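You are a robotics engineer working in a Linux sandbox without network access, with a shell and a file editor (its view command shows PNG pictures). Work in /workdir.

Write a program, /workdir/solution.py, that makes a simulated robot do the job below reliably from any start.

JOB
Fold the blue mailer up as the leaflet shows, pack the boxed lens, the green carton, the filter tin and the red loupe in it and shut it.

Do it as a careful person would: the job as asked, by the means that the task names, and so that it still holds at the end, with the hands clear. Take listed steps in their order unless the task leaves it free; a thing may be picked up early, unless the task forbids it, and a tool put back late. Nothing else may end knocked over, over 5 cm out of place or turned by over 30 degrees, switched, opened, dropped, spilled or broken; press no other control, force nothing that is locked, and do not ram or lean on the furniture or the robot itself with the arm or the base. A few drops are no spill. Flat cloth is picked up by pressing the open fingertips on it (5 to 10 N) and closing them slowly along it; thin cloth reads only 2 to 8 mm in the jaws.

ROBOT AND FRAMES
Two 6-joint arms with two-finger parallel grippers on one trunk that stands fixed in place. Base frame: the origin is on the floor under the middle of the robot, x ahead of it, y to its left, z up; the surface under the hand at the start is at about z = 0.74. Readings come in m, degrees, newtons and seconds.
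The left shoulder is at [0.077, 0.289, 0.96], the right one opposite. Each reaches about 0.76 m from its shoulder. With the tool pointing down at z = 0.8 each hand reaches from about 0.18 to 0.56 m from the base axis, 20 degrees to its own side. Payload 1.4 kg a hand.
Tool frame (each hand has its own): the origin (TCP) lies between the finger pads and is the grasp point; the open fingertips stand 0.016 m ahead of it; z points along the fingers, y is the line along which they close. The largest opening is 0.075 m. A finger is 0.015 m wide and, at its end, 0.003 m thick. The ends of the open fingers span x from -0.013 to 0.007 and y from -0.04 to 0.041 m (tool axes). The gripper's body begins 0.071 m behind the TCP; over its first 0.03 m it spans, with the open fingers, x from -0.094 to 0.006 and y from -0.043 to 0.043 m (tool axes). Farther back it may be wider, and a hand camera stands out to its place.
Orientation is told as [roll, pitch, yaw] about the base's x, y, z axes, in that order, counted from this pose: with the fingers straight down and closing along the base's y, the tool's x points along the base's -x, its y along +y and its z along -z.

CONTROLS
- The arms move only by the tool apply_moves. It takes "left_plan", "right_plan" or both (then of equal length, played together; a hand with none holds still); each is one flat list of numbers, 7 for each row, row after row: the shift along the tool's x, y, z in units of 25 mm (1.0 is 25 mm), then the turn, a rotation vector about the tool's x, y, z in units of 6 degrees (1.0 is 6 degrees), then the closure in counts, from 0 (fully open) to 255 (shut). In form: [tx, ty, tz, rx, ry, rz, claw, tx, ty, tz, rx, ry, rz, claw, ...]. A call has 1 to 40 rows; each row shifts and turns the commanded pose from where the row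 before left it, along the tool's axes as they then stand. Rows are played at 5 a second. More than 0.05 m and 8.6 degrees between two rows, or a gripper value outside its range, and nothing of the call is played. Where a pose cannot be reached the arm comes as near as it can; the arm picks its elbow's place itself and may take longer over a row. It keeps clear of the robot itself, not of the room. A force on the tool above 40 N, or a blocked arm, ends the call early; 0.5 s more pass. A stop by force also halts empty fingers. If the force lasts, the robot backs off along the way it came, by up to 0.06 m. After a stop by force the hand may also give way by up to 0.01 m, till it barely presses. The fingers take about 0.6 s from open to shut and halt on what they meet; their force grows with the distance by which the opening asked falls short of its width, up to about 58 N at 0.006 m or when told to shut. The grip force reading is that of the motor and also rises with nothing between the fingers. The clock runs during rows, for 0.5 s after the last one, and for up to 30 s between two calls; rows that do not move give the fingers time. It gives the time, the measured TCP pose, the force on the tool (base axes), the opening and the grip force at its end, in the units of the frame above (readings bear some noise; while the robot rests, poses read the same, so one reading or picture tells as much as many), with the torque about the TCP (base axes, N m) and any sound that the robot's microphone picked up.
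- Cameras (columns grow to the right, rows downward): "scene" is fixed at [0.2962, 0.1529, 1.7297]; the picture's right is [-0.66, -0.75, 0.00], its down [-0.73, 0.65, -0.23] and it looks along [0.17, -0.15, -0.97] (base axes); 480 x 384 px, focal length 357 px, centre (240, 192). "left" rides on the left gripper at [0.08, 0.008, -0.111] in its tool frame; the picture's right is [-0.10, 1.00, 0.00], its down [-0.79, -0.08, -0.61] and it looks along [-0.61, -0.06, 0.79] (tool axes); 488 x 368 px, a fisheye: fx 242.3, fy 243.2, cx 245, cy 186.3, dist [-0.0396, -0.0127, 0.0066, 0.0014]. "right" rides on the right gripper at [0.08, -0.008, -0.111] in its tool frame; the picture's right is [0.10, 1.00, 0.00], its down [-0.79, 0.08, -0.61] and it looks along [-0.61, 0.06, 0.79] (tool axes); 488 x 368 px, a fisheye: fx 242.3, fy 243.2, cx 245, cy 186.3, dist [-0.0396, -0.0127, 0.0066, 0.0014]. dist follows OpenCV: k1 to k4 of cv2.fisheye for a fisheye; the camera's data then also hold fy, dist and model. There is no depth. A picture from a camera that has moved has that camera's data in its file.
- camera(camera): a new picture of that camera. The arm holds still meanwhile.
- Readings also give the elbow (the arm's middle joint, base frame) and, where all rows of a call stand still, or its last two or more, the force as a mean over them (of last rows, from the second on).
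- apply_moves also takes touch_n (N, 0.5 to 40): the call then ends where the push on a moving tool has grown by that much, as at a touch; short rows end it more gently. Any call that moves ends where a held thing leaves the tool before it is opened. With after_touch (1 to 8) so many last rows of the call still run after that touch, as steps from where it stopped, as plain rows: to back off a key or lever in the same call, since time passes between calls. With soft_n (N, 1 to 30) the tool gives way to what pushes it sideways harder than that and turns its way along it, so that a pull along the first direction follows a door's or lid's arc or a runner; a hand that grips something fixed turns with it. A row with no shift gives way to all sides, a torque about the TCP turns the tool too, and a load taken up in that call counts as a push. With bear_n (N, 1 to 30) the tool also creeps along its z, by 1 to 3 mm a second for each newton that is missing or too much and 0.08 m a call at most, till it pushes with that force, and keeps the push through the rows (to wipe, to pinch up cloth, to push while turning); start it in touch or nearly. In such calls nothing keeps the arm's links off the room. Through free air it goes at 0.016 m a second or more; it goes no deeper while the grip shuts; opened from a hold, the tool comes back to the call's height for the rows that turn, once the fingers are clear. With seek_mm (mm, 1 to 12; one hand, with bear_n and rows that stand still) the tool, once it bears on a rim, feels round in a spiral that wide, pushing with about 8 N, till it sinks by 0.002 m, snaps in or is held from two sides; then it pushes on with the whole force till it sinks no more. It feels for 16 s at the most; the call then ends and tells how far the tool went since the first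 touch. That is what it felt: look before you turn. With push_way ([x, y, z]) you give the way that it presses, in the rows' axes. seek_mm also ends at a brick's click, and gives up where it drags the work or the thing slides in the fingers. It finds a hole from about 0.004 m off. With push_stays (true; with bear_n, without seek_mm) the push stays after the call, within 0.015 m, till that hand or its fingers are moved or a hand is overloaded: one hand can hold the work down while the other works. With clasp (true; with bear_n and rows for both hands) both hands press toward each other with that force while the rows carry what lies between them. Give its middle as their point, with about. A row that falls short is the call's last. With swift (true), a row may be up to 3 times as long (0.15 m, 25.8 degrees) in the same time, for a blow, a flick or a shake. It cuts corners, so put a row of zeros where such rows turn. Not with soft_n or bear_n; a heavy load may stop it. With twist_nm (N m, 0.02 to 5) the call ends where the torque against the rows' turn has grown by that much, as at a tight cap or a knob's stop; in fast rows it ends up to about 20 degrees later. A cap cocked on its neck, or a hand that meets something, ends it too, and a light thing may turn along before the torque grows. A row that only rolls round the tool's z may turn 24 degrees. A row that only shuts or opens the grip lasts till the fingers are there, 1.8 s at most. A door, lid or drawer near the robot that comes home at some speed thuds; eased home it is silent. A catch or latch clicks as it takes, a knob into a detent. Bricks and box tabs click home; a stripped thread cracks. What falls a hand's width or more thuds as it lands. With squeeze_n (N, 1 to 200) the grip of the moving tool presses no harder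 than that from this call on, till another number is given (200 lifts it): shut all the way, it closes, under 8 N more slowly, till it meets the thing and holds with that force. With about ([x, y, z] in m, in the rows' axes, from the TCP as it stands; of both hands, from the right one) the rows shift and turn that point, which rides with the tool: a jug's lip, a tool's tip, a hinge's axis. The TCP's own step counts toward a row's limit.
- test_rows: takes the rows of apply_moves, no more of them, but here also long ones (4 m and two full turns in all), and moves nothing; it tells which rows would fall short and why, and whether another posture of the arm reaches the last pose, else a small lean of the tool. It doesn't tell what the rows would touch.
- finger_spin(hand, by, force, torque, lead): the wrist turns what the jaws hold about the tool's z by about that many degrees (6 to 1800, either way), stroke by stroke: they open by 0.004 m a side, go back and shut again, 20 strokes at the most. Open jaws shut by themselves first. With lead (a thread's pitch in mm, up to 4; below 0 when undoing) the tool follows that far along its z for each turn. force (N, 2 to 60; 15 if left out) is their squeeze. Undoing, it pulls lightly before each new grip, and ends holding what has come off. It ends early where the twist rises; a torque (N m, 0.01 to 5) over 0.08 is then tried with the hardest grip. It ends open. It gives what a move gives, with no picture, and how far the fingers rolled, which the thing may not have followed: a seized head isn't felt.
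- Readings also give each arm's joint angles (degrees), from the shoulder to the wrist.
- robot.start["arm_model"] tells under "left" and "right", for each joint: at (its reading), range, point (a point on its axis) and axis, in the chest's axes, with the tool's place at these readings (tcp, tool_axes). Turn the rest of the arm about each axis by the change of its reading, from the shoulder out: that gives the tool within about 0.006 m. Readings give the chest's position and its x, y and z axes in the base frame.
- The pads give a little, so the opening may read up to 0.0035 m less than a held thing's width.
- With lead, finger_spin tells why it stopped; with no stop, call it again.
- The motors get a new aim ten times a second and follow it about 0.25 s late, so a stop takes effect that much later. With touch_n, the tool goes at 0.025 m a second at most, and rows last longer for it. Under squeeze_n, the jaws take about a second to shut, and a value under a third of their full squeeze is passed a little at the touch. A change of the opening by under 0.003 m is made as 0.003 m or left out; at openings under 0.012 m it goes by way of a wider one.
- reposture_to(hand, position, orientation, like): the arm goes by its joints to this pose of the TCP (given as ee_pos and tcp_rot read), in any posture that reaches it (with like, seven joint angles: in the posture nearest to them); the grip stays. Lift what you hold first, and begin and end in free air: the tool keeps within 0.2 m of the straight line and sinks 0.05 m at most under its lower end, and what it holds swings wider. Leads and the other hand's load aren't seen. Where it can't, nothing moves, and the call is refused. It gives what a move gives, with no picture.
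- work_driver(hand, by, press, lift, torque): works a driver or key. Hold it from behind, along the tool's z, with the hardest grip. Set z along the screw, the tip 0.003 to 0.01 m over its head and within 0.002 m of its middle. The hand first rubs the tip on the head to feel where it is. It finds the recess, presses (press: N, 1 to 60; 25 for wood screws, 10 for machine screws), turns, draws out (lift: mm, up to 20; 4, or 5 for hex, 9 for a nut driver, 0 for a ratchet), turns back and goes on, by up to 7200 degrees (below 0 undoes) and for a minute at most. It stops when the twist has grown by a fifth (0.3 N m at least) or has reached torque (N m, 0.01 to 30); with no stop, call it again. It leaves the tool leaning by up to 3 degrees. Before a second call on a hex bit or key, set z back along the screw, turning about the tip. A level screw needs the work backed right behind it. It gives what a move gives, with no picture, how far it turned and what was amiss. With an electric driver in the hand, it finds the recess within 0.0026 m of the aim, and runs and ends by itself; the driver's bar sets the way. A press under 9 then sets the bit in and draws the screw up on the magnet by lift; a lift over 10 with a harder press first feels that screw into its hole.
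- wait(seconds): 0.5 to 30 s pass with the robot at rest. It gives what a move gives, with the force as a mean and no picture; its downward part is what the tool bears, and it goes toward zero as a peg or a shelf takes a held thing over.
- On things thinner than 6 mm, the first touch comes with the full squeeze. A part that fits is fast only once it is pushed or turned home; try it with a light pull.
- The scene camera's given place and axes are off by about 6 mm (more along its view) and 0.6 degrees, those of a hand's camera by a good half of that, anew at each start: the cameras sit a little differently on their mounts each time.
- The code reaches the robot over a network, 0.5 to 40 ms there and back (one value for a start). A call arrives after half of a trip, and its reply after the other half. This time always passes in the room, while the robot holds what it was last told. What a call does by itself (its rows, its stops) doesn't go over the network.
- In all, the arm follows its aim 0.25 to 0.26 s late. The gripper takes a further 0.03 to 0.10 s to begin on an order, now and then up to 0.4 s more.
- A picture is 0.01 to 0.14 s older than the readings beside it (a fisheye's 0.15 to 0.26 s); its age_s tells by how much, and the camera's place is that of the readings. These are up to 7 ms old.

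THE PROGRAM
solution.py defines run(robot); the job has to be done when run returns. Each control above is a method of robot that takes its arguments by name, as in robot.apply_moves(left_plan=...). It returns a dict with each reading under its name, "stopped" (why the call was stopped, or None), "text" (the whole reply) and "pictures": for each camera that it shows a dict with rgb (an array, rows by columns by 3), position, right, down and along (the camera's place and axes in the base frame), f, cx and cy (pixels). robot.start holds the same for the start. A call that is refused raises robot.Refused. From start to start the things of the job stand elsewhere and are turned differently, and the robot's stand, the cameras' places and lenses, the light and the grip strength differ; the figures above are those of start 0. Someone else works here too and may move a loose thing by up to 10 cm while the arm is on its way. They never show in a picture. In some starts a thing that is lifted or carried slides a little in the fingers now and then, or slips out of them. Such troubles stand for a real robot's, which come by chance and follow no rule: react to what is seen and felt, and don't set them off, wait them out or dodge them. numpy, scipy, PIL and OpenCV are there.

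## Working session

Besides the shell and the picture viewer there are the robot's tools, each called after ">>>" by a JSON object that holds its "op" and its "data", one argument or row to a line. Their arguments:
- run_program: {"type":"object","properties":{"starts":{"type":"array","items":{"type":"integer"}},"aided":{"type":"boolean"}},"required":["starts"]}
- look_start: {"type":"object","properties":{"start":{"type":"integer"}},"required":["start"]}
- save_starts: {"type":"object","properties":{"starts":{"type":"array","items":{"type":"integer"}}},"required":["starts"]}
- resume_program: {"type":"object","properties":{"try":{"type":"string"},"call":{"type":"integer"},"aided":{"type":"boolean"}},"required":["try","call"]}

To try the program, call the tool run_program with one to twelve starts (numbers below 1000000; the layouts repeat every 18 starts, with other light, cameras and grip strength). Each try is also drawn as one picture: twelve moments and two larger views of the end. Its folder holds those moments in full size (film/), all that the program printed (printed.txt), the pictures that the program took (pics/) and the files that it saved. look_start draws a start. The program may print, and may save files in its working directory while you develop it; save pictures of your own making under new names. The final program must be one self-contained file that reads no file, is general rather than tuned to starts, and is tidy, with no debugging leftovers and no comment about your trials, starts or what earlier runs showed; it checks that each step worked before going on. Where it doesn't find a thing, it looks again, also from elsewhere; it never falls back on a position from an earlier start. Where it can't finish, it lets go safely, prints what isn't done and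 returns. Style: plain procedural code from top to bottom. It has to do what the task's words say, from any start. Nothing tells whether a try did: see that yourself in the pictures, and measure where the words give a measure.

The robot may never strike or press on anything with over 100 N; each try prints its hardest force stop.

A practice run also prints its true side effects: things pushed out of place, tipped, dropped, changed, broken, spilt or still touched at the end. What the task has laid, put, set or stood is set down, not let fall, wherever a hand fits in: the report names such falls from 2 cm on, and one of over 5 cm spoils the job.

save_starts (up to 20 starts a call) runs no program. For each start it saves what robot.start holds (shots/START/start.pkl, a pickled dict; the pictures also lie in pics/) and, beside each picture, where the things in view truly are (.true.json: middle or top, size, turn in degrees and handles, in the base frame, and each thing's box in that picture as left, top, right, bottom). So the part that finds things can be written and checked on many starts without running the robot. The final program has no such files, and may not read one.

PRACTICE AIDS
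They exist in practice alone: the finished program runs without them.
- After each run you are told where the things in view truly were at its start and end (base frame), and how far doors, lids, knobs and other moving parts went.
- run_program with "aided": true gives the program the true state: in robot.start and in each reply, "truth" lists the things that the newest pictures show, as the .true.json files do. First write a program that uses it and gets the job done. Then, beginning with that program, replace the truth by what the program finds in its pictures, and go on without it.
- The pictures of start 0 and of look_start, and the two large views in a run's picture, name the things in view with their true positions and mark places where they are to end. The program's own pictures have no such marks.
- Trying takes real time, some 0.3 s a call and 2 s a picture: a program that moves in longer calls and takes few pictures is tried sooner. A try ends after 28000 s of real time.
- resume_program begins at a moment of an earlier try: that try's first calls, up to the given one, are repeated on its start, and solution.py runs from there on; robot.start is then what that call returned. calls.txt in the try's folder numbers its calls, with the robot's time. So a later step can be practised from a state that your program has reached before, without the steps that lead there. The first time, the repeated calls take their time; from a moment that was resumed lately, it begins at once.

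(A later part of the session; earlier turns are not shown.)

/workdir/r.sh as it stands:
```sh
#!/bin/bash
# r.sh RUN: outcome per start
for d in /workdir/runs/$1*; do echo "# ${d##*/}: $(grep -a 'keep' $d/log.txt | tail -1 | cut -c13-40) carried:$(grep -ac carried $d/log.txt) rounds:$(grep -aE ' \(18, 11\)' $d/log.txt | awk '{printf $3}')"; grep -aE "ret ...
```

>>> {"op": "run_program", "data": {
  "starts": [37,38,40,42,25,26,28,29],
  "aided": true
}}

```text
start 37: the program ran to its end; ended at 1678 s after 730 calls; force stops 0; side effects: none; picture: runs/110_start37/film.png
truly, at the start (base frame, m): blue mailer middle [0.426, 0.044, 0.741], turned 145.0 degrees; boxed lens middle [0.304, 0.465, 0.753], turned 174.0 degrees; blue mailer inside top [0.424, 0.041, 0.743], turned 145.0 degrees; green carton middle [0.387, 0.293, 0.751], turned -65.0 degrees; filter tin middle [0.238, -0.251, 0.75], turned 77.0 degrees; red loupe middle [0.368, -0.317, 0.754], turned 46.0 degrees; blue mailer right front ear middle [0.382, 0.182, 0.741], turned to -0.0 degrees (shut 90.0, open 0.0); blue mailer lid middle [0.325, -0.098, 0.741], turned to -0.0 degrees (shut 90.0, open 0.0); blue mailer tuck flap middle [0.277, -0.165, 0.741], turned to -0.0 degrees (shut 90.0, open 0.0); blue mailer right inner wall middle [0.274, 0.152, 0.741], turned to 0.0 degrees (shut 90.0, open 0.0); blue mailer right wall top middle [0.3, 0.134, 0.741], turned to 0.0 degrees (shut 90.0, open 0.0); blue mailer right outer wall middle [0.326, 0.115, 0.741], turned to -0.0 degrees (shut 90.0, open 0.0); blue mailer right lid wing middle [0.24, -0.039, 0.741], turned to 0.0 degrees (shut 90.0, open 0.0); blue mailer left lid wing middle [0.408, -0.159, 0.741], turned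 to 0.0 degrees (shut 90.0, open 0.0); blue mailer back wall middle [0.375, -0.028, 0.741], turned to -0.0 degrees (shut 90.0, open 0.0); blue mailer right back ear middle [0.281, 0.041, 0.741], turned to 0.0 degrees (shut 90.0, open 0.0)
truly, at the end (base frame, m): green carton middle [0.429, -0.02, 0.754], turned -92.0 degrees; blue mailer left wall top middle [0.398, 0.101, 0.8], turned to 84.1 degrees (shut 90.0, open 0.0); blue mailer left inner wall middle [0.398, 0.097, 0.772], turned to 95.2 degrees (shut 90.0, open 0.0); blue mailer lid middle [0.399, 0.01, 0.797], turned to 91.0 degrees (shut 90.0, open 0.0)
truly, parts that move: blue mailer right front ear turns from 90 (shut) to 0 (open) degrees: -0 at the start, -73.8 to 170.5 on the way, 89.5 at the end; blue mailer lid turns from 90 (shut) to 0 (open) degrees: -0 at the start, -1.4 to 91 on the way, 91 at the end; blue mailer tuck flap turns from 90 (shut) to 0 (open) degrees: -0 at the start, -0 to 164.5 on the way, 91 at the end; blue mailer right inner wall turns from 90 (shut) to 0 (open) degrees: 0 at the start, -0.1 to 107.1 on the way, 91.2 at the end; blue mailer right wall top turns from 90 (shut) to 0 (open) degrees: 0 at the start, -0.2 to 98.3 on the way, 88.1 at the end; blue mailer right outer wall turns from 90 (shut) to 0 (open) degrees: -0 at the start, -0 to 90.7 on the way, 89.5 at the end; blue mailer right lid wing turns from 90 (shut) to 0 (open) degrees: 0 at the start, -0.1 to 172 on the way, 92.7 at the end; blue mailer left lid wing turns from 90 (shut) to 0 (open) degrees: 0 at the start, -1.5 to 172 on the way, 93.6 at the end

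start 38: the program ran to its end; ended at 418 s after 222 calls; force stops 0; side effects: none; picture: runs/110_start38/film.png
truly, at the start (base frame, m): blue mailer middle [0.338, -0.044, 0.741], turned -125.0 degrees; boxed lens middle [0.406, 0.303, 0.753], turned 112.0 degrees; blue mailer inside top [0.341, -0.046, 0.743], turned -125.0 degrees; green carton middle [0.207, 0.219, 0.751], turned -23.0 degrees; filter tin middle [0.294, -0.278, 0.75], turned -35.0 degrees; red loupe middle [0.27, -0.458, 0.754], turned -85.0 degrees; blue mailer left front ear middle [0.335, 0.101, 0.741], turned to -0.0 degrees (shut 90.0, open 0.0); blue mailer left outer wall middle [0.409, 0.056, 0.741], turned to -0.0 degrees (shut 90.0, open 0.0); blue mailer left wall top middle [0.428, 0.082, 0.741], turned to 0.0 degrees (shut 90.0, open 0.0); blue mailer front wall middle [0.266, 0.007, 0.741], turned to 0.0 degrees (shut 90.0, open 0.0); blue mailer left inner wall middle [0.446, 0.108, 0.741], turned to 0.0 degrees (shut 90.0, open 0.0); blue mailer right back ear middle [0.341, -0.189, 0.741], turned to 0.0 degrees (shut 90.0, open 0.0); blue mailer right lid wing middle [0.421, -0.23, 0.741], turned to 0.0 degrees (shut 90.0, open 0.0); blue mailer right outer wall middle [0.267, -0.144, 0.741], turned to -0.0 degrees (shut 90.0, open 0.0); blue mailer right wall top middle [0.248, -0.17, 0.741], turned to 0.0 degrees (shut 90.0, open 0.0); blue mailer right inner wall middle [0.23, -0.196, 0.741], turned to 0.0 degrees (shut 90.0, open 0.0)
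truly, at the end (base frame, m): blue mailer middle [0.338, -0.044, 0.742], turned -125.0 degrees; boxed lens middle [0.387, 0.391, 0.753], turned -121.0 degrees; blue mailer inside top [0.341, -0.046, 0.743], turned -125.0 degrees; green carton middle [0.207, 0.219, 0.751], turned -23.0 degrees; filter tin middle [0.294, -0.278, 0.75], turned -35.0 degrees; red loupe middle [0.27, -0.458, 0.754], turned -85.0 degrees; blue mailer right inner wall middle [0.23, -0.196, 0.742], turned to -0.0 degrees (shut 90.0, open 0.0); blue mailer right back ear middle [0.341, -0.189, 0.742], turned to 0.0 degrees (shut 90.0, open 0.0); blue mailer right lid wing middle [0.421, -0.23, 0.742], turned to 0.0 degrees (shut 90.0, open 0.0); blue mailer right wall top middle [0.248, -0.17, 0.742], turned to -0.0 degrees (shut 90.0, open 0.0); blue mailer right outer wall middle [0.267, -0.144, 0.742], turned to -0.0 degrees (shut 90.0, open 0.0); blue mailer left front ear middle [0.334, 0.101, 0.742], turned to 0.0 degrees (shut 90.0, open 0.0); blue mailer left inner wall middle [0.446, 0.108, 0.742], turned to 0.0 degrees (shut 90.0, open 0.0); blue mailer lid middle [0.48, -0.145, 0.742], turned to 0.0 degrees (shut 90.0, open 0.0); blue mailer back wall middle [0.41, -0.095, 0.742], turned to -0.0 degrees (shut 90.0, open 0.0); blue mailer right front ear middle [0.2, -0.088, 0.742], turned to 0.0 degrees (shut 90.0, open 0.0)
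truly, parts that move: blue mailer left front ear turns from 90 (shut) to 0 (open) degrees: -0 at the start, -0 to -0 on the way, 0 at the end; blue mailer left outer wall turns from 90 (shut) to 0 (open) degrees: -0 at the start, -0 to -0 on the way, 0 at the end; blue mailer left wall top turns from 90 (shut) to 0 (open) degrees: 0 at the start, 0 to 0 on the way, -0 at the end; blue mailer front wall turns from 90 (shut) to 0 (open) degrees: 0 at the start, 0 to 0 on the way, 0 at the end; blue mailer left inner wall turns from 90 (shut) to 0 (open) degrees: 0 at the start, 0 to 0 on the way, 0 at the end; blue mailer right back ear turns from 90 (shut) to 0 (open) degrees: 0 at the start, 0 to 0 on the way, 0 at the end; blue mailer right lid wing turns from 90 (shut) to 0 (open) degrees: 0 at the start, 0 to 0 on the way, 0 at the end; blue mailer right outer wall turns from 90 (shut) to 0 (open) degrees: -0 at the start, -0 to -0 on the way, -0 at the end
Trying to clear the green carton away: the green carton is no longer where it was.
Trying to clear the green carton away: the green carton is no longer where it was.
Trying to clear the green carton away: the green carton is no longer where it was.
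Trying to clear the green carton away: the green carton is no longer where it was.
Trying to clear the green carton away: the green carton is no longer where it was.
Trying to clear the green carton away: the green carton is no longer where it was.

start 40: the program ran to its end; ended at 1160 s after 573 calls; force stops 0; side effects: none; picture: runs/110_start40/film.png
truly, at the start (base frame, m): blue mailer middle [0.368, 0.029, 0.741], turned -2.0 degrees; boxed lens middle [0.557, 0.261, 0.753], turned -4.0 degrees; blue mailer inside top [0.368, 0.033, 0.743], turned -2.0 degrees; green carton middle [0.381, 0.359, 0.751], turned -169.0 degrees; filter tin middle [0.271, -0.317, 0.75], turned -48.0 degrees; red loupe middle [0.526, -0.381, 0.754], turned -46.0 degrees; blue mailer front wall middle [0.364, -0.058, 0.741], turned to 0.0 degrees (shut 90.0, open 0.0); blue mailer left front ear middle [0.248, -0.053, 0.741], turned to -0.0 degrees (shut 90.0, open 0.0); blue mailer left back ear middle [0.255, 0.12, 0.741], turned to 0.0 degrees (shut 90.0, open 0.0); blue mailer left outer wall middle [0.245, 0.034, 0.741], turned to -0.0 degrees (shut 90.0, open 0.0); blue mailer left wall top middle [0.213, 0.035, 0.741], turned to -0.0 degrees (shut 90.0, open 0.0); blue mailer left inner wall middle [0.181, 0.036, 0.741], turned to -0.0 degrees (shut 90.0, open 0.0); blue mailer back wall middle [0.371, 0.117, 0.741], turned to -0.0 degrees (shut 90.0, open 0.0); blue mailer left lid wing middle [0.271, 0.209, 0.741], turned to 0.0 degrees (shut 90.0, open 0.0); blue mailer right front ear middle [0.48, -0.062, 0.741], turned to -0.0 degrees (shut 90.0, open 0.0); blue mailer lid middle [0.374, 0.204, 0.741], turned to -0.0 degrees (shut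 90.0, open 0.0)
truly, at the end (base frame, m): blue mailer middle [0.39, 0.01, 0.741], turned -85.0 degrees; boxed lens middle [0.557, 0.409, 0.753], turned 62.0 degrees; blue mailer inside top [0.394, 0.01, 0.743], turned -85.0 degrees; green carton middle [0.373, 0.397, 0.751], turned -119.0 degrees; filter tin middle [0.406, -0.395, 0.75], turned -148.0 degrees; red loupe middle [0.526, -0.381, 0.754], turned -46.0 degrees; blue mailer left inner wall middle [0.374, 0.196, 0.742], turned to 0.0 degrees (shut 90.0, open 0.0); blue mailer left wall top middle [0.376, 0.164, 0.742], turned to -0.0 degrees (shut 90.0, open 0.0); blue mailer left front ear middle [0.303, 0.114, 0.767], turned to -36.0 degrees (shut 90.0, open 0.0); blue mailer left lid wing middle [0.447, 0.119, 0.858], turned to 0.3 degrees (shut 90.0, open 0.0); blue mailer right wall top middle [0.397, -0.08, 0.801], turned to 69.7 degrees (shut 90.0, open 0.0); blue mailer left outer wall middle [0.379, 0.132, 0.742], turned to 0.2 degrees (shut 90.0, open 0.0); blue mailer right lid wing middle [0.465, -0.087, 0.858], turned to 1.0 degrees (shut 90.0, open 0.0); blue mailer right front ear middle [0.361, -0.083, 0.772], turned to 89.5 degrees (shut 90.0, open 0.0); blue mailer left back ear middle [0.44, 0.131, 0.769], turned to 0.0 degrees (shut 90.0, open 0.0); blue mailer right outer wall middle [0.398, -0.083, 0.771], turned to 89.8 degrees (shut 90.0, open 0.0)
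truly, parts that move: blue mailer front wall turns from 90 (shut) to 0 (open) degrees: 0 at the start, 0 to 153.7 on the way, 83.7 at the end; blue mailer left front ear turns from 90 (shut) to 0 (open) degrees: -0 at the start, -48.7 to -0 on the way, -36 at the end; blue mailer left back ear turns from 90 (shut) to 0 (open) degrees: 0 at the start, 0 to 0 on the way, 0 at the end; blue mailer left outer wall turns from 90 (shut) to 0 (open) degrees: -0 at the start, -0 to 0.4 on the way, 0.2 at the end; blue mailer left wall top turns from 90 (shut) to 0 (open) degrees: -0 at the start, -0 to -0 on the way, -0 at the end; blue mailer left inner wall turns from 90 (shut) to 0 (open) degrees: -0 at the start, -0 to -0 on the way, 0 at the end; blue mailer back wall turns from 90 (shut) to 0 (open) degrees: -0 at the start, -0 to 133.9 on the way, 85.6 at the end; blue mailer left lid wing turns from 90 (shut) to 0 (open) degrees: 0 at the start, -1.2 to 0.4 on the way, 0.3 at the end
Trying to clear the green carton away: the fingers have not caught the green carton squarely.
Trying to clear the green carton away: the left arm was stopped: stopped in row 9 (left hand): the held thing left the tool; the commanded pose is now the measured one.
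Pushing the mailer: a pose is out of the right arm's reach.
Trying to lock the right side: the tabs have not clicked into their slots.
Trying to lock the right side: the tabs have not clicked into their slots.
Trying to lock the right side: the tabs have not clicked into their slots.

start 42: the program ran to its end; ended at 1474 s after 698 calls; force stops 0; side effects: none; picture: runs/110_start42/film.png
truly, at the start (base frame, m): blue mailer middle [0.503, -0.042, 0.741], turned 75.0 degrees; boxed lens middle [0.471, 0.365, 0.753], turned 113.0 degrees; blue mailer inside top [0.499, -0.041, 0.743], turned 75.0 degrees; green carton middle [0.317, 0.204, 0.751], turned -113.0 degrees; filter tin middle [0.487, -0.36, 0.75], turned -159.0 degrees; red loupe middle [0.326, -0.361, 0.754], turned -73.0 degrees; blue mailer right lid wing middle [0.36, 0.103, 0.741], turned to 0.0 degrees (shut 90.0, open 0.0); blue mailer left back ear middle [0.389, -0.131, 0.741], turned to 0.0 degrees (shut 90.0, open 0.0); blue mailer left lid wing middle [0.307, -0.096, 0.741], turned to 0.0 degrees (shut 90.0, open 0.0); blue mailer left inner wall middle [0.455, -0.222, 0.741], turned to 0.0 degrees (shut 90.0, open 0.0); blue mailer left wall top middle [0.463, -0.191, 0.741], turned to 0.0 degrees (shut 90.0, open 0.0); blue mailer tuck flap middle [0.255, 0.025, 0.741], turned to -0.0 degrees (shut 90.0, open 0.0); blue mailer left outer wall middle [0.471, -0.16, 0.741], turned to -0.0 degrees (shut 90.0, open 0.0); blue mailer lid middle [0.334, 0.003, 0.741], turned to -0.0 degrees (shut 90.0, open 0.0); blue mailer right back ear middle [0.449, 0.093, 0.741], turned to 0.0 degrees (shut 90.0, open 0.0); blue mailer back wall middle [0.418, -0.019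, 0.741], turned to -0.0 degrees (shut 90.0, open 0.0)
truly, at the end (base frame, m): blue mailer middle [0.416, 0.003, 0.741], turned -91.0 degrees; boxed lens middle [0.447, 0.039, 0.756], turned 83.0 degrees; blue mailer inside top [0.42, 0.003, 0.743], turned -91.0 degrees; green carton middle [0.454, -0.028, 0.754], turned 87.0 degrees; red loupe middle [0.398, -0.025, 0.757], turned 12.0 degrees; blue mailer left wall top middle [0.417, 0.094, 0.799], turned to 92.7 degrees (shut 90.0, open 0.0); blue mailer left lid wing middle [0.412, 0.084, 0.8], turned to 94.0 degrees (shut 90.0, open 0.0); blue mailer left outer wall middle [0.417, 0.097, 0.771], turned to 89.5 degrees (shut 90.0, open 0.0); blue mailer right wall top middle [0.415, -0.087, 0.799], turned to 91.2 degrees (shut 90.0, open 0.0); blue mailer right lid wing middle [0.41, -0.078, 0.8], turned to 90.5 degrees (shut 90.0, open 0.0); blue mailer right outer wall middle [0.415, -0.09, 0.771], turned to 89.5 degrees (shut 90.0, open 0.0); blue mailer right inner wall middle [0.415, -0.083, 0.771], turned to 88.1 degrees (shut 90.0, open 0.0); blue mailer tuck flap middle [0.363, 0.004, 0.814], turned to 102.6 degrees (shut 90.0, open 0.0); blue mailer lid middle [0.42, 0.003, 0.82], turned to 68.4 degrees (shut 90.0, open 0.0); blue mailer front wall middle [0.357, 0.004, 0.77], turned to 89.3 degrees (shut 90.0, open 0.0); blue mailer back wall middle [0.474, 0.003, 0.771], turned to 91.1 degrees (shut 90.0, open 0.0)
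truly, parts that move: blue mailer right lid wing turns from 90 (shut) to 0 (open) degrees: 0 at the start, -0.1 to 172 on the way, 90.5 at the end; blue mailer left back ear turns from 90 (shut) to 0 (open) degrees: 0 at the start, 0 to 172 on the way, 89.5 at the end; blue mailer left lid wing turns from 90 (shut) to 0 (open) degrees: 0 at the start, -1.5 to 172 on the way, 94 at the end; blue mailer left inner wall turns from 90 (shut) to 0 (open) degrees: 0 at the start, 0 to 87.7 on the way, 86.6 at the end; blue mailer left wall top turns from 90 (shut) to 0 (open) degrees: 0 at the start, 0 to 99.3 on the way, 92.7 at the end; blue mailer tuck flap turns from 90 (shut) to 0 (open) degrees: -0 at the start, -0 to 172 on the way, 102.6 at the end; blue mailer left outer wall turns from 90 (shut) to 0 (open) degrees: -0 at the start, -0 to 90.7 on the way, 89.5 at the end; blue mailer lid turns from 90 (shut) to 0 (open) degrees: -0 at the start, -1.4 to 91.2 on the way, 68.4 at the end

start 25: the program ran to its end; ended at 448 s after 238 calls; force stops 0; side effects: none; picture: runs/110_start25/film.png
truly, at the start (base frame, m): blue mailer middle [0.346, -0.045, 0.741], turned -90.0 degrees; boxed lens middle [0.488, 0.225, 0.753], turned 117.0 degrees; blue mailer inside top [0.35, -0.045, 0.743], turned -90.0 degrees; green carton middle [0.392, 0.282, 0.751], turned 154.0 degrees; filter tin middle [0.4, -0.363, 0.75], turned -111.0 degrees; red loupe middle [0.481, -0.302, 0.754], turned 150.0 degrees; blue mailer right outer wall middle [0.346, -0.168, 0.741], turned to -0.0 degrees (shut 90.0, open 0.0); blue mailer right wall top middle [0.345, -0.2, 0.741], turned to 0.0 degrees (shut 90.0, open 0.0); blue mailer right inner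 wall middle [0.345, -0.232, 0.741], turned to 0.0 degrees (shut 90.0, open 0.0); blue mailer right back ear middle [0.432, -0.162, 0.741], turned to 0.0 degrees (shut 90.0, open 0.0); blue mailer right front ear middle [0.259, -0.161, 0.741], turned to -0.0 degrees (shut 90.0, open 0.0); blue mailer left front ear middle [0.26, 0.071, 0.741], turned to -0.0 degrees (shut 90.0, open 0.0); blue mailer left outer wall middle [0.347, 0.077, 0.741], turned to -0.0 degrees (shut 90.0, open 0.0); blue mailer left wall top middle [0.347, 0.11, 0.741], turned to 0.0 degrees (shut 90.0, open 0.0); blue mailer left inner wall middle [0.347, 0.141, 0.741], turned to 0.0 degrees (shut 90.0, open 0.0); blue mailer back wall middle [0.434, -0.046, 0.741], turned to -0.0 degrees (shut 90.0, open 0.0)
truly, at the end (base frame, m): blue mailer middle [0.346, -0.045, 0.742], turned -90.0 degrees; boxed lens middle [0.507, 0.13, 0.753], turned 117.0 degrees; blue mailer inside top [0.35, -0.045, 0.743], turned -90.0 degrees; green carton middle [0.392, 0.282, 0.751], turned 154.0 degrees; filter tin middle [0.4, -0.363, 0.75], turned -111.0 degrees; red loupe middle [0.481, -0.302, 0.754], turned 150.0 degrees; blue mailer right inner wall middle [0.345, -0.232, 0.742], turned to -0.0 degrees (shut 90.0, open 0.0); blue mailer right wall top middle [0.345, -0.2, 0.742], turned to -0.0 degrees (shut 90.0, open 0.0); blue mailer right outer wall middle [0.345, -0.168, 0.742], turned to 0.0 degrees (shut 90.0, open 0.0); blue mailer right front ear middle [0.259, -0.161, 0.742], turned to 0.0 degrees (shut 90.0, open 0.0); blue mailer right back ear middle [0.432, -0.162, 0.741], turned to -0.0 degrees (shut 90.0, open 0.0); blue mailer left inner wall middle [0.347, 0.141, 0.742], turned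 to 0.0 degrees (shut 90.0, open 0.0); blue mailer left wall top middle [0.347, 0.11, 0.742], turned to -0.0 degrees (shut 90.0, open 0.0); blue mailer left outer wall middle [0.346, 0.077, 0.742], turned to 0.0 degrees (shut 90.0, open 0.0); blue mailer right lid wing middle [0.521, -0.149, 0.742], turned to 0.0 degrees (shut 90.0, open 0.0); blue mailer left front ear middle [0.26, 0.071, 0.742], turned to 0.0 degrees (shut 90.0, open 0.0)
truly, parts that move: blue mailer right outer wall turns from 90 (shut) to 0 (open) degrees: -0 at the start, -0 to -0 on the way, 0 at the end; blue mailer right wall top turns from 90 (shut) to 0 (open) degrees: 0 at the start, 0 to 0 on the way, -0 at the end; blue mailer right inner wall turns from 90 (shut) to 0 (open) degrees: 0 at the start, 0 to 0 on the way, -0 at the end; blue mailer right back ear turns from 90 (shut) to 0 (open) degrees: 0 at the start, 0 to 0 on the way, -0 at the end; blue mailer right front ear turns from 90 (shut) to 0 (open) degrees: -0 at the start, -0 to -0 on the way, 0 at the end; blue mailer left front ear turns from 90 (shut) to 0 (open) degrees: -0 at the start, -0 to -0 on the way, 0 at the end; blue mailer left outer wall turns from 90 (shut) to 0 (open) degrees: -0 at the start, -0 to -0 on the way, 0 at the end; blue mailer left wall top turns from 90 (shut) to 0 (open) degrees: 0 at the start, 0 to 0.1 on the way, -0 at the end
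Trying to clear the boxed lens away: the boxed lens is no longer where it was.
Trying to clear the boxed lens away: the boxed lens is no longer where it was.
Trying to clear the boxed lens away: the boxed lens is no longer where it was.
Trying to clear the boxed lens away: the boxed lens is no longer where it was.
Trying to clear the boxed lens away: the boxed lens is no longer where it was.
Trying to clear the boxed lens away: the boxed lens is no longer where it was.

start 26: the program ran to its end; ended at 1531 s after 728 calls; force stops 0; side effects: none; picture: runs/110_start26/film.png
truly, at the start (base frame, m): blue mailer middle [0.371, -0.049, 0.741], turned -78.0 degrees; boxed lens middle [0.436, 0.169, 0.753], turned 118.0 degrees; blue mailer inside top [0.375, -0.048, 0.743], turned -78.0 degrees; green carton middle [0.441, 0.258, 0.751], turned -96.0 degrees; filter tin middle [0.585, -0.509, 0.75], turned 54.0 degrees; red loupe middle [0.358, -0.454, 0.754], turned 132.0 degrees; blue mailer right front ear middle [0.309, -0.18, 0.741], turned to -0.0 degrees (shut 90.0, open 0.0); blue mailer right inner wall middle [0.409, -0.232, 0.741], turned to 0.0 degrees (shut 90.0, open 0.0); blue mailer right wall top middle [0.402, -0.201, 0.741], turned to 0.0 degrees (shut 90.0, open 0.0); blue mailer right outer wall middle [0.396, -0.169, 0.741], turned to -0.0 degrees (shut 90.0, open 0.0); blue mailer front wall middle [0.285, -0.067, 0.741], turned to 0.0 degrees (shut 90.0, open 0.0); blue mailer right back ear middle [0.479, -0.145, 0.741], turned to 0.0 degrees (shut 90.0, open 0.0); blue mailer back wall middle [0.457, -0.031, 0.741], turned to -0.0 degrees (shut 90.0, open 0.0); blue mailer left inner wall middle [0.333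, 0.134, 0.741], turned to 0.0 degrees (shut 90.0, open 0.0); blue mailer right lid wing middle [0.564, -0.115, 0.741], turned to 0.0 degrees (shut 90.0, open 0.0); blue mailer left front ear middle [0.263, 0.047, 0.741], turned to -0.0 degrees (shut 90.0, open 0.0)
truly, at the end (base frame, m): green carton middle [0.403, -0.026, 0.754], turned -91.0 degrees; blue mailer left wall top middle [0.374, 0.095, 0.8], turned to 88.4 degrees (shut 90.0, open 0.0); blue mailer right wall top middle [0.373, -0.085, 0.799], turned to 90.8 degrees (shut 90.0, open 0.0); blue mailer right outer wall middle [0.373, -0.088, 0.771], turned to 89.5 degrees (shut 90.0, open 0.0); blue mailer left inner wall middle [0.374, 0.091, 0.771], turned to 90.9 degrees (shut 90.0, open 0.0); blue mailer right lid wing middle [0.373, -0.077, 0.776], turned to 90.8 degrees (shut 90.0, open 0.0); blue mailer lid middle [0.374, 0.005, 0.797], turned to 90.9 degrees (shut 90.0, open 0.0); blue mailer front wall middle [0.314, 0.005, 0.77], turned to 89.3 degrees (shut 90.0, open 0.0); blue mailer tuck flap middle [0.32, 0.005, 0.77], turned to 95.7 degrees (shut 90.0, open 0.0); blue mailer back wall middle [0.432, 0.005, 0.771], turned to 91.3 degrees (shut 90.0, open 0.0)
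truly, parts that move: blue mailer right front ear turns from 90 (shut) to 0 (open) degrees: -0 at the start, -78.9 to 170.6 on the way, 89.5 at the end; blue mailer right inner wall turns from 90 (shut) to 0 (open) degrees: 0 at the start, 0 to 92.1 on the way, 88.5 at the end; blue mailer right wall top turns from 90 (shut) to 0 (open) degrees: 0 at the start, -0.1 to 99 on the way, 90.8 at the end; blue mailer right outer wall turns from 90 (shut) to 0 (open) degrees: -0 at the start, -0 to 90.6 on the way, 89.5 at the end; blue mailer front wall turns from 90 (shut) to 0 (open) degrees: 0 at the start, 0 to 161.6 on the way, 89.3 at the end; blue mailer right back ear turns from 90 (shut) to 0 (open) degrees: 0 at the start, 0 to 172 on the way, 89.5 at the end; blue mailer back wall turns from 90 (shut) to 0 (open) degrees: -0 at the start, -0 to 133.5 on the way, 91.3 at the end; blue mailer left inner wall turns from 90 (shut) to 0 (open) degrees: 0 at the start, -0.2 to 110.4 on the way, 90.9 at the end
Trying to fold the front wall: the front wall leans too far out.

start 28: the program ran to its end; ended at 1535 s after 717 calls; force stops 0; side effects: none; picture: runs/110_start28/film.png
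truly, at the start (base frame, m): blue mailer middle [0.377, -0.048, 0.741], turned -102.0 degrees; boxed lens middle [0.492, 0.329, 0.753], turned -46.0 degrees; blue mailer inside top [0.381, -0.049, 0.743], turned -102.0 degrees; green carton middle [0.586, 0.184, 0.751], turned 20.0 degrees; filter tin middle [0.408, -0.352, 0.75], turned -168.0 degrees; red loupe middle [0.522, -0.463, 0.754], turned -145.0 degrees; blue mailer left front ear middle [0.316, 0.084, 0.741], turned to -0.0 degrees (shut 90.0, open 0.0); blue mailer left wall top middle [0.409, 0.104, 0.741], turned to 0.0 degrees (shut 90.0, open 0.0); blue mailer left outer wall middle [0.402, 0.072, 0.741], turned to -0.0 degrees (shut 90.0, open 0.0); blue mailer left inner wall middle [0.415, 0.135, 0.741], turned to 0.0 degrees (shut 90.0, open 0.0); blue mailer front wall middle [0.291, -0.03, 0.741], turned to -0.0 degrees (shut 90.0, open 0.0); blue mailer right front ear middle [0.269, -0.144, 0.741], turned to -0.0 degrees (shut 90.0, open 0.0); blue mailer right outer wall middle [0.352, -0.168, 0.741], turned to -0.0 degrees (shut 90.0, open 0.0); blue mailer right wall top middle [0.346, -0.199, 0.741], turned to 0.0 degrees (shut 90.0, open 0.0); blue mailer left back ear middle [0.486, 0.048, 0.741], turned to 0.0 degrees (shut 90.0, open 0.0); blue mailer right inner wall middle [0.339, -0.231, 0.741], turned to 0.0 degrees (shut 90.0, open 0.0)
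truly, at the end (base frame, m): blue mailer middle [0.406, 0.013, 0.741], turned -87.0 degrees; boxed lens middle [0.435, 0.053, 0.756], turned -89.0 degrees; blue mailer inside top [0.41, 0.014, 0.743], turned -87.0 degrees; green carton middle [0.439, -0.016, 0.754], turned 93.0 degrees; red loupe middle [0.393, -0.02, 0.757], turned -42.0 degrees; blue mailer left wall top middle [0.402, 0.104, 0.8], turned to 87.0 degrees (shut 90.0, open 0.0); blue mailer left lid wing middle [0.398, 0.094, 0.8], turned to 94.0 degrees (shut 90.0, open 0.0); blue mailer left outer wall middle [0.402, 0.107, 0.771], turned to 89.5 degrees (shut 90.0, open 0.0); blue mailer right wall top middle [0.411, -0.077, 0.8], turned to 88.8 degrees (shut 90.0, open 0.0); blue mailer right lid wing middle [0.406, -0.068, 0.8], turned to 92.4 degrees (shut 90.0, open 0.0); blue mailer right outer wall middle [0.411, -0.08, 0.771], turned to 89.5 degrees (shut 90.0, open 0.0); blue mailer tuck flap middle [0.353, 0.011, 0.813], turned to 102.5 degrees (shut 90.0, open 0.0); blue mailer lid middle [0.41, 0.014, 0.819], turned to 68.9 degrees (shut 90.0, open 0.0); blue mailer front wall middle [0.347, 0.011, 0.77], turned to 89.3 degrees (shut 90.0, open 0.0); blue mailer back wall middle [0.465, 0.016, 0.771], turned to 91.1 degrees (shut 90.0, open 0.0)
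truly, parts that move: blue mailer left front ear turns from 90 (shut) to 0 (open) degrees: -0 at the start, -77.8 to 170.9 on the way, 89.5 at the end; blue mailer left wall top turns from 90 (shut) to 0 (open) degrees: 0 at the start, 0 to 99 on the way, 87 at the end; blue mailer left outer wall turns from 90 (shut) to 0 (open) degrees: -0 at the start, -0 to 90.6 on the way, 89.5 at the end; blue mailer left inner wall turns from 90 (shut) to 0 (open) degrees: 0 at the start, 0 to 110.2 on the way, 92.3 at the end; blue mailer front wall turns from 90 (shut) to 0 (open) degrees: -0 at the start, -0.1 to 161.5 on the way, 89.3 at the end; blue mailer right front ear turns from 90 (shut) to 0 (open) degrees: -0 at the start, -77.8 to 169.9 on the way, 89.5 at the end; blue mailer right outer wall turns from 90 (shut) to 0 (open) degrees: -0 at the start, -0.6 to 91 on the way, 89.5 at the end; blue mailer right wall top turns from 90 (shut) to 0 (open) degrees: 0 at the start, -0.1 to 98.4 on the way, 88.8 at the end
Trying to clear the boxed lens away: the boxed lens is no longer where it was.
Pushing the mailer: a pose is out of the left arm's reach.
Trying to fold the tuck flap: a crease does not give way.

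start 29: the program ran to its end; ended at 1697 s after 783 calls; force stops 1, the hardest at 46 N; side effects: none; picture: runs/110_start29/film.png
truly, at the start (base frame, m): blue mailer middle [0.486, -0.035, 0.741], turned 75.0 degrees; boxed lens middle [0.336, 0.29, 0.753], turned -96.0 degrees; blue mailer inside top [0.482, -0.034, 0.743], turned 75.0 degrees; green carton middle [0.622, 0.265, 0.751], turned -84.0 degrees; filter tin middle [0.637, -0.287, 0.75], turned -132.0 degrees; red loupe middle [0.415, -0.309, 0.754], turned 77.0 degrees; blue mailer right lid wing middle [0.343, 0.111, 0.741], turned to 0.0 degrees (shut 90.0, open 0.0); blue mailer tuck flap middle [0.238, 0.032, 0.741], turned to -0.0 degrees (shut 90.0, open 0.0); blue mailer lid middle [0.317, 0.011, 0.741], turned to -0.0 degrees (shut 90.0, open 0.0); blue mailer right back ear middle [0.432, 0.1, 0.741], turned to 0.0 degrees (shut 90.0, open 0.0); blue mailer back wall middle [0.401, -0.012, 0.741], turned to -0.0 degrees (shut 90.0, open 0.0); blue mailer left lid wing middle [0.289, -0.089, 0.741], turned to 0.0 degrees (shut 90.0, open 0.0); blue mailer right outer wall middle [0.518, 0.083, 0.741], turned to -0.0 degrees (shut 90.0, open 0.0); blue mailer right wall top middle [0.526, 0.115, 0.741], turned to 0.0 degrees (shut 90.0, open 0.0); blue mailer right inner wall middle [0.534, 0.145, 0.741], turned to 0.0 degrees (shut 90.0, open 0.0); blue mailer left back ear middle [0.372, -0.124, 0.741], turned to 0.0 degrees (shut 90.0, open 0.0)
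truly, at the end (base frame, m): blue mailer middle [0.394, 0.014, 0.741], turned -87.0 degrees; boxed lens middle [0.425, 0.049, 0.756], turned -90.0 degrees; green carton middle [0.43, -0.019, 0.754], turned -87.0 degrees; filter tin middle [0.379, 0.043, 0.753], turned -19.0 degrees; red loupe middle [0.385, -0.017, 0.757], turned -142.0 degrees; blue mailer left wall top middle [0.39, 0.104, 0.8], turned to 86.4 degrees (shut 90.0, open 0.0); blue mailer right wall top middle [0.399, -0.076, 0.8], turned to 90.0 degrees (shut 90.0, open 0.0); blue mailer right lid wing middle [0.394, -0.068, 0.8], turned to 89.0 degrees (shut 90.0, open 0.0); blue mailer right outer wall middle [0.399, -0.079, 0.771], turned to 89.5 degrees (shut 90.0, open 0.0); blue mailer tuck flap middle [0.342, 0.012, 0.814], turned to 102.6 degrees (shut 90.0, open 0.0); blue mailer lid middle [0.398, 0.014, 0.82], turned to 68.4 degrees (shut 90.0, open 0.0); blue mailer front wall middle [0.335, 0.011, 0.77], turned to 89.3 degrees (shut 90.0, open 0.0)
truly, parts that move: blue mailer right lid wing turns from 90 (shut) to 0 (open) degrees: 0 at the start, -0.5 to 172 on the way, 89 at the end; blue mailer tuck flap turns from 90 (shut) to 0 (open) degrees: -0 at the start, -0.1 to 172 on the way, 102.6 at the end; blue mailer lid turns from 90 (shut) to 0 (open) degrees: -0 at the start, -1.3 to 91.2 on the way, 68.4 at the end; blue mailer right back ear turns from 90 (shut) to 0 (open) degrees: 0 at the start, 0 to 172 on the way, 89.5 at the end; blue mailer back wall turns from 90 (shut) to 0 (open) degrees: -0 at the start, -0.2 to 132.5 on the way, 90 at the end; blue mailer left lid wing turns from 90 (shut) to 0 (open) degrees: 0 at the start, -0.6 to 172 on the way, 96.4 at the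 end; blue mailer right outer wall turns from 90 (shut) to 0 (open) degrees: -0 at the start, -0 to 91 on the way, 89.5 at the end; blue mailer right wall top turns from 90 (shut) to 0 (open) degrees: 0 at the start, 0 to 98.5 on the way, 90 at the end
Trying to clear the boxed lens away: the boxed lens is no longer where it was.
Trying to fold the left front ear: the left arm was stopped: stopped in row 5 (left hand): the force on the tool passed its limit at 46 N (the readings are from after the stop) (hand on the robot's body); the commanded pose is now the measured one.
Trying to fold the left front ear: the left arm fell short of a pose.
```

```bash
cd /workdir; ./r.sh 110
```

```text
# 110_start25: FindLoupe call 180  carried:0 rounds:
retry ClearLens call 183: the boxed lens is no longer where it was | pick:78 < park:141 < clear_away:153 l:[185. 153. 65.] g75 r:[316. -29. 170.] g75 
retry ClearLens call 193: the boxed lens is no longer where it was | pick:78 < park:141 < clear_away:153 l:[186. 154. 65.] g75 r:[317. -31. 169.] g75 
retry ClearLens call 203: the boxed lens is no longer where it was | pick:78 < park:141 < clear_away:153 l:[186. 154. 66.] g75 r:[316. -31. 169.] g75 
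retry ClearLens call 213: the boxed lens is no longer where it was | pick:78 < park:141 < clear_away:153 l:[186. 153. 65.] g75 r:[316. -31. 169.] g75 
retry ClearLens call 223: the boxed lens is no longer where it was | pick:78 < park:141 < clear_away:153 l:[188. 153. 65.] g75 r:[316. -30. 169.] g75 
retry ClearLens call 233: the boxed lens is no longer where it was | pick:78 < park:141 < clear_away:153 l:[187. 152. 65.] g75 r:[316. -31. 169.] g75 
FAIL ClearLens
# 110_start26: ShutLid call 728  carried:1 rounds:rll
retry FoldFrontWall call 330: the front wall leans too far out | fold_front_wall:161 < <lambda>:51 l:[ 357. -149. 170.] g0 r:[356. -10. 169.] g0 
# 110_start28: ShutLid call 717 lid=69 tuck carried:1 rounds:rrll
retry ClearLens call 161: the boxed lens is no longer where it was | pick:78 < park:141 < clear_away:153 l:[383. 28. 57.] g75 r:[319. -2. 169.] g75 
retry SlideMailePlace call 183: a pose is out of the left arm's reach | glide:118 < push_along:79 l:[207. 105. 1.] g0 r:[318. -5. 169.] g75 X=449 Y=-69 yaw=-129
retry FoldTuckFlap call 252: a crease does not give way | crack:51 < fold_tuck:117 < <lambda>:49 l:[-167. -7. 2.] g0 r:[273. -1. 32.] g57 tuck=14
# 110_start29: ShutLid call 783 lid=68 tuck carried:2 rounds:rrrlll
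retry ClearLens call 160: the boxed lens is no longer where it was | pick:78 < park:141 < clear_away:153 l:[ 271. -240. 56.] g75 r:[355. -83. 169.] g0 
retry FoldLeftFrontEar call 545: the left arm was stopped: stopped in row 5 (left hand): the force on the tool passed its limit at 46 N (the readings are from after the stop) (hand on the robot's body
retry FoldLeftFrontEar call 560: the left arm fell short of a pose | glide:118 < turn_ear:220 < fold_front_ear:243 < in_the_middle:38 l:[ 100. -107. 80.] g0 r:[ 30. -61. 22.] g2 
# 110_start37: ShutLid call 730  carried:1 rounds:rl
# 110_start38: ClearLens call 175  carried:0 rounds:
retry ClearCarto call 177: the green carton is no longer where it was | pick:78 < park:141 < clear_away:153 l:[ 139. -251. 58.] g75 r:[290. 152. 168.] g75 
retry ClearCarto call 185: the green carton is no longer where it was | pick:78 < park:141 < clear_away:153 l:[ 139. -251. 57.] g75 r:[290. 153. 169.] g75 
retry ClearCarto call 193: the green carton is no longer where it was | pick:78 < park:141 < clear_away:153 l:[ 141. -250. 57.] g75 r:[290. 153. 169.] g75 
retry ClearCarto call 201: the green carton is no longer where it was | pick:78 < park:141 < clear_away:153 l:[ 143. -253. 58.] g75 r:[290. 152. 169.] g75 
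retry ClearCarto call 209: the green carton is no longer where it was | pick:78 < park:141 < clear_away:153 l:[ 141. -254. 57.] g75 r:[290. 153. 169.] g75 
retry ClearCarto call 217: the green carton is no longer where it was | pick:78 < park:141 < clear_away:153 l:[ 142. -252. 58.] g75 r:[290. 152. 169.] g75 
FAIL ClearCarto
# 110_start40: CreasRightSide call 430 fron carried:1 rounds:rrrrrrrrrrrr
retry ClearCarto call 165: the fingers have not caught the green carton squarely | pick:87 < park:141 < clear_away:153 l:[327. -2. 5.] g0 r:[388. -40. 166.] g0 
retry ClearCarto call 178: the left arm was stopped: stopped in row 9 (left hand): the held thing left the tool;  | glide:118 < put_down:97 < park:142 < clear_away:153 l:[375. -6. 23.] g17 r:[388. -40
retry SlideMailePlace call 205: a pose is out of the right arm's reach | glide:118 < push_along:81 l:[ 374. -123. 171.] g36 r:[-277. 4. 3.] g0 X=404 Y=-18 yaw=-16
retry LockRightSide call 479: the tabs have not clicked into their slots | close_side:374 < in_the_middle:38 l:[361. -70. 173.] g50 r:[367. -85. 171.] g30 front=84 lid=1
retry LockRightSide call 525: the tabs have not clicked into their slots | close_side:374 < in_the_middle:38 l:[365. -74. 172.] g50 r:[364. -93. 166.] g30 front=84 lid=1
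retry LockRightSide call 570: the tabs have not clicked into their slots | close_side:374 < in_the_middle:38 l:[367. -71. 174.] g50 r:[ 359. -102. 167.] g30 lid=1
FAIL LockRightSide
# 110_start42: ShutLid call 698 lid=68 tuck carried:1 rounds:rl
```

```bash
cd /workdir; wc -l src/*.py; ls runs | tail -12; cat dev/seq.py; cat solution.py
```

```text
  192 src/a_arm.py
  102 src/b_blank.py
  273 src/c_move.py
  235 src/d_see.py
   59 src/d_spot.py
  116 src/e_start.py
  107 src/e_tpush.py
  436 src/f_fold.py
  193 src/g_pack.py
   70 src/h_job.py
 1783 total
106_start24
107_start21
108_start2
109_start21
110_start25
110_start26
110_start28
110_start29
110_start37
110_start38
110_start40
110_start42
exec(open('/workdir/dev/h.py').read())
def tagof(what): return ''.join(w[:5].title() for w in what.replace("'s","").split() if w not in('the','into','away','blue','boxed','green','filter','red'))
def failed(e):
    import traceback
    tb=' < '.join(f'{f.name}:{f.lineno}' for f in traceback.extract_tb(e.__traceback__)[:0:-1])
    msg=f'TIP retry {D.tag} call {D.n}: {e} | {tb}'
    if D.dry: print(msg)
    else: log(msg,*(f"{h.name[0]}:{np.round(fingertip(h))} g{read_gap(h):.0f}" for h in world.hands.values() if world.box),state() if D.truth else '')
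_demand=demand
def demand(c,t): D.dry or _demand(c,t)
_observe,_confirm,_find=observe,confirm,find_item
def observe(*a,**k):
    if not D.dry: return _observe(*a,**k)
def confirm(*a,**k):
    if not D.dry: return _confirm(*a,**k)
def hook(tag): pass
def go(robot,keepfile=None,last=None,first=None,pre=None,once=False):
    with session(robot,keepfile=keepfile) as (L,R):
        vars(world).setdefault('packed',[])
        for h in(L,R): h.letter=h.name[0].upper()
        if world.box: world.box={**dict.fromkeys(PANELS,0),**world.box}
        if pre: pre()
        T=list_steps();tags=[tagof(t[0]) for t in T];i=tags.index(first) if first else tags.index(keepfile[1])+1 if keepfile else 0
        for tag,t in list(zip(tags,T))[i:tags.index(last)+1 if last else None]:
            D.tag=tag;hook(tag)
            if not attempt(t[0],1 if once else t[1],t[2]): log('TIP FAIL',tag);break
            keep(tag)
            if tag[:4] in('Pack','Shut') and D.truth and not D.dry: item_state()
exec(open('/workdir/dev/seq.py').read())
def run(robot): go(robot)
```

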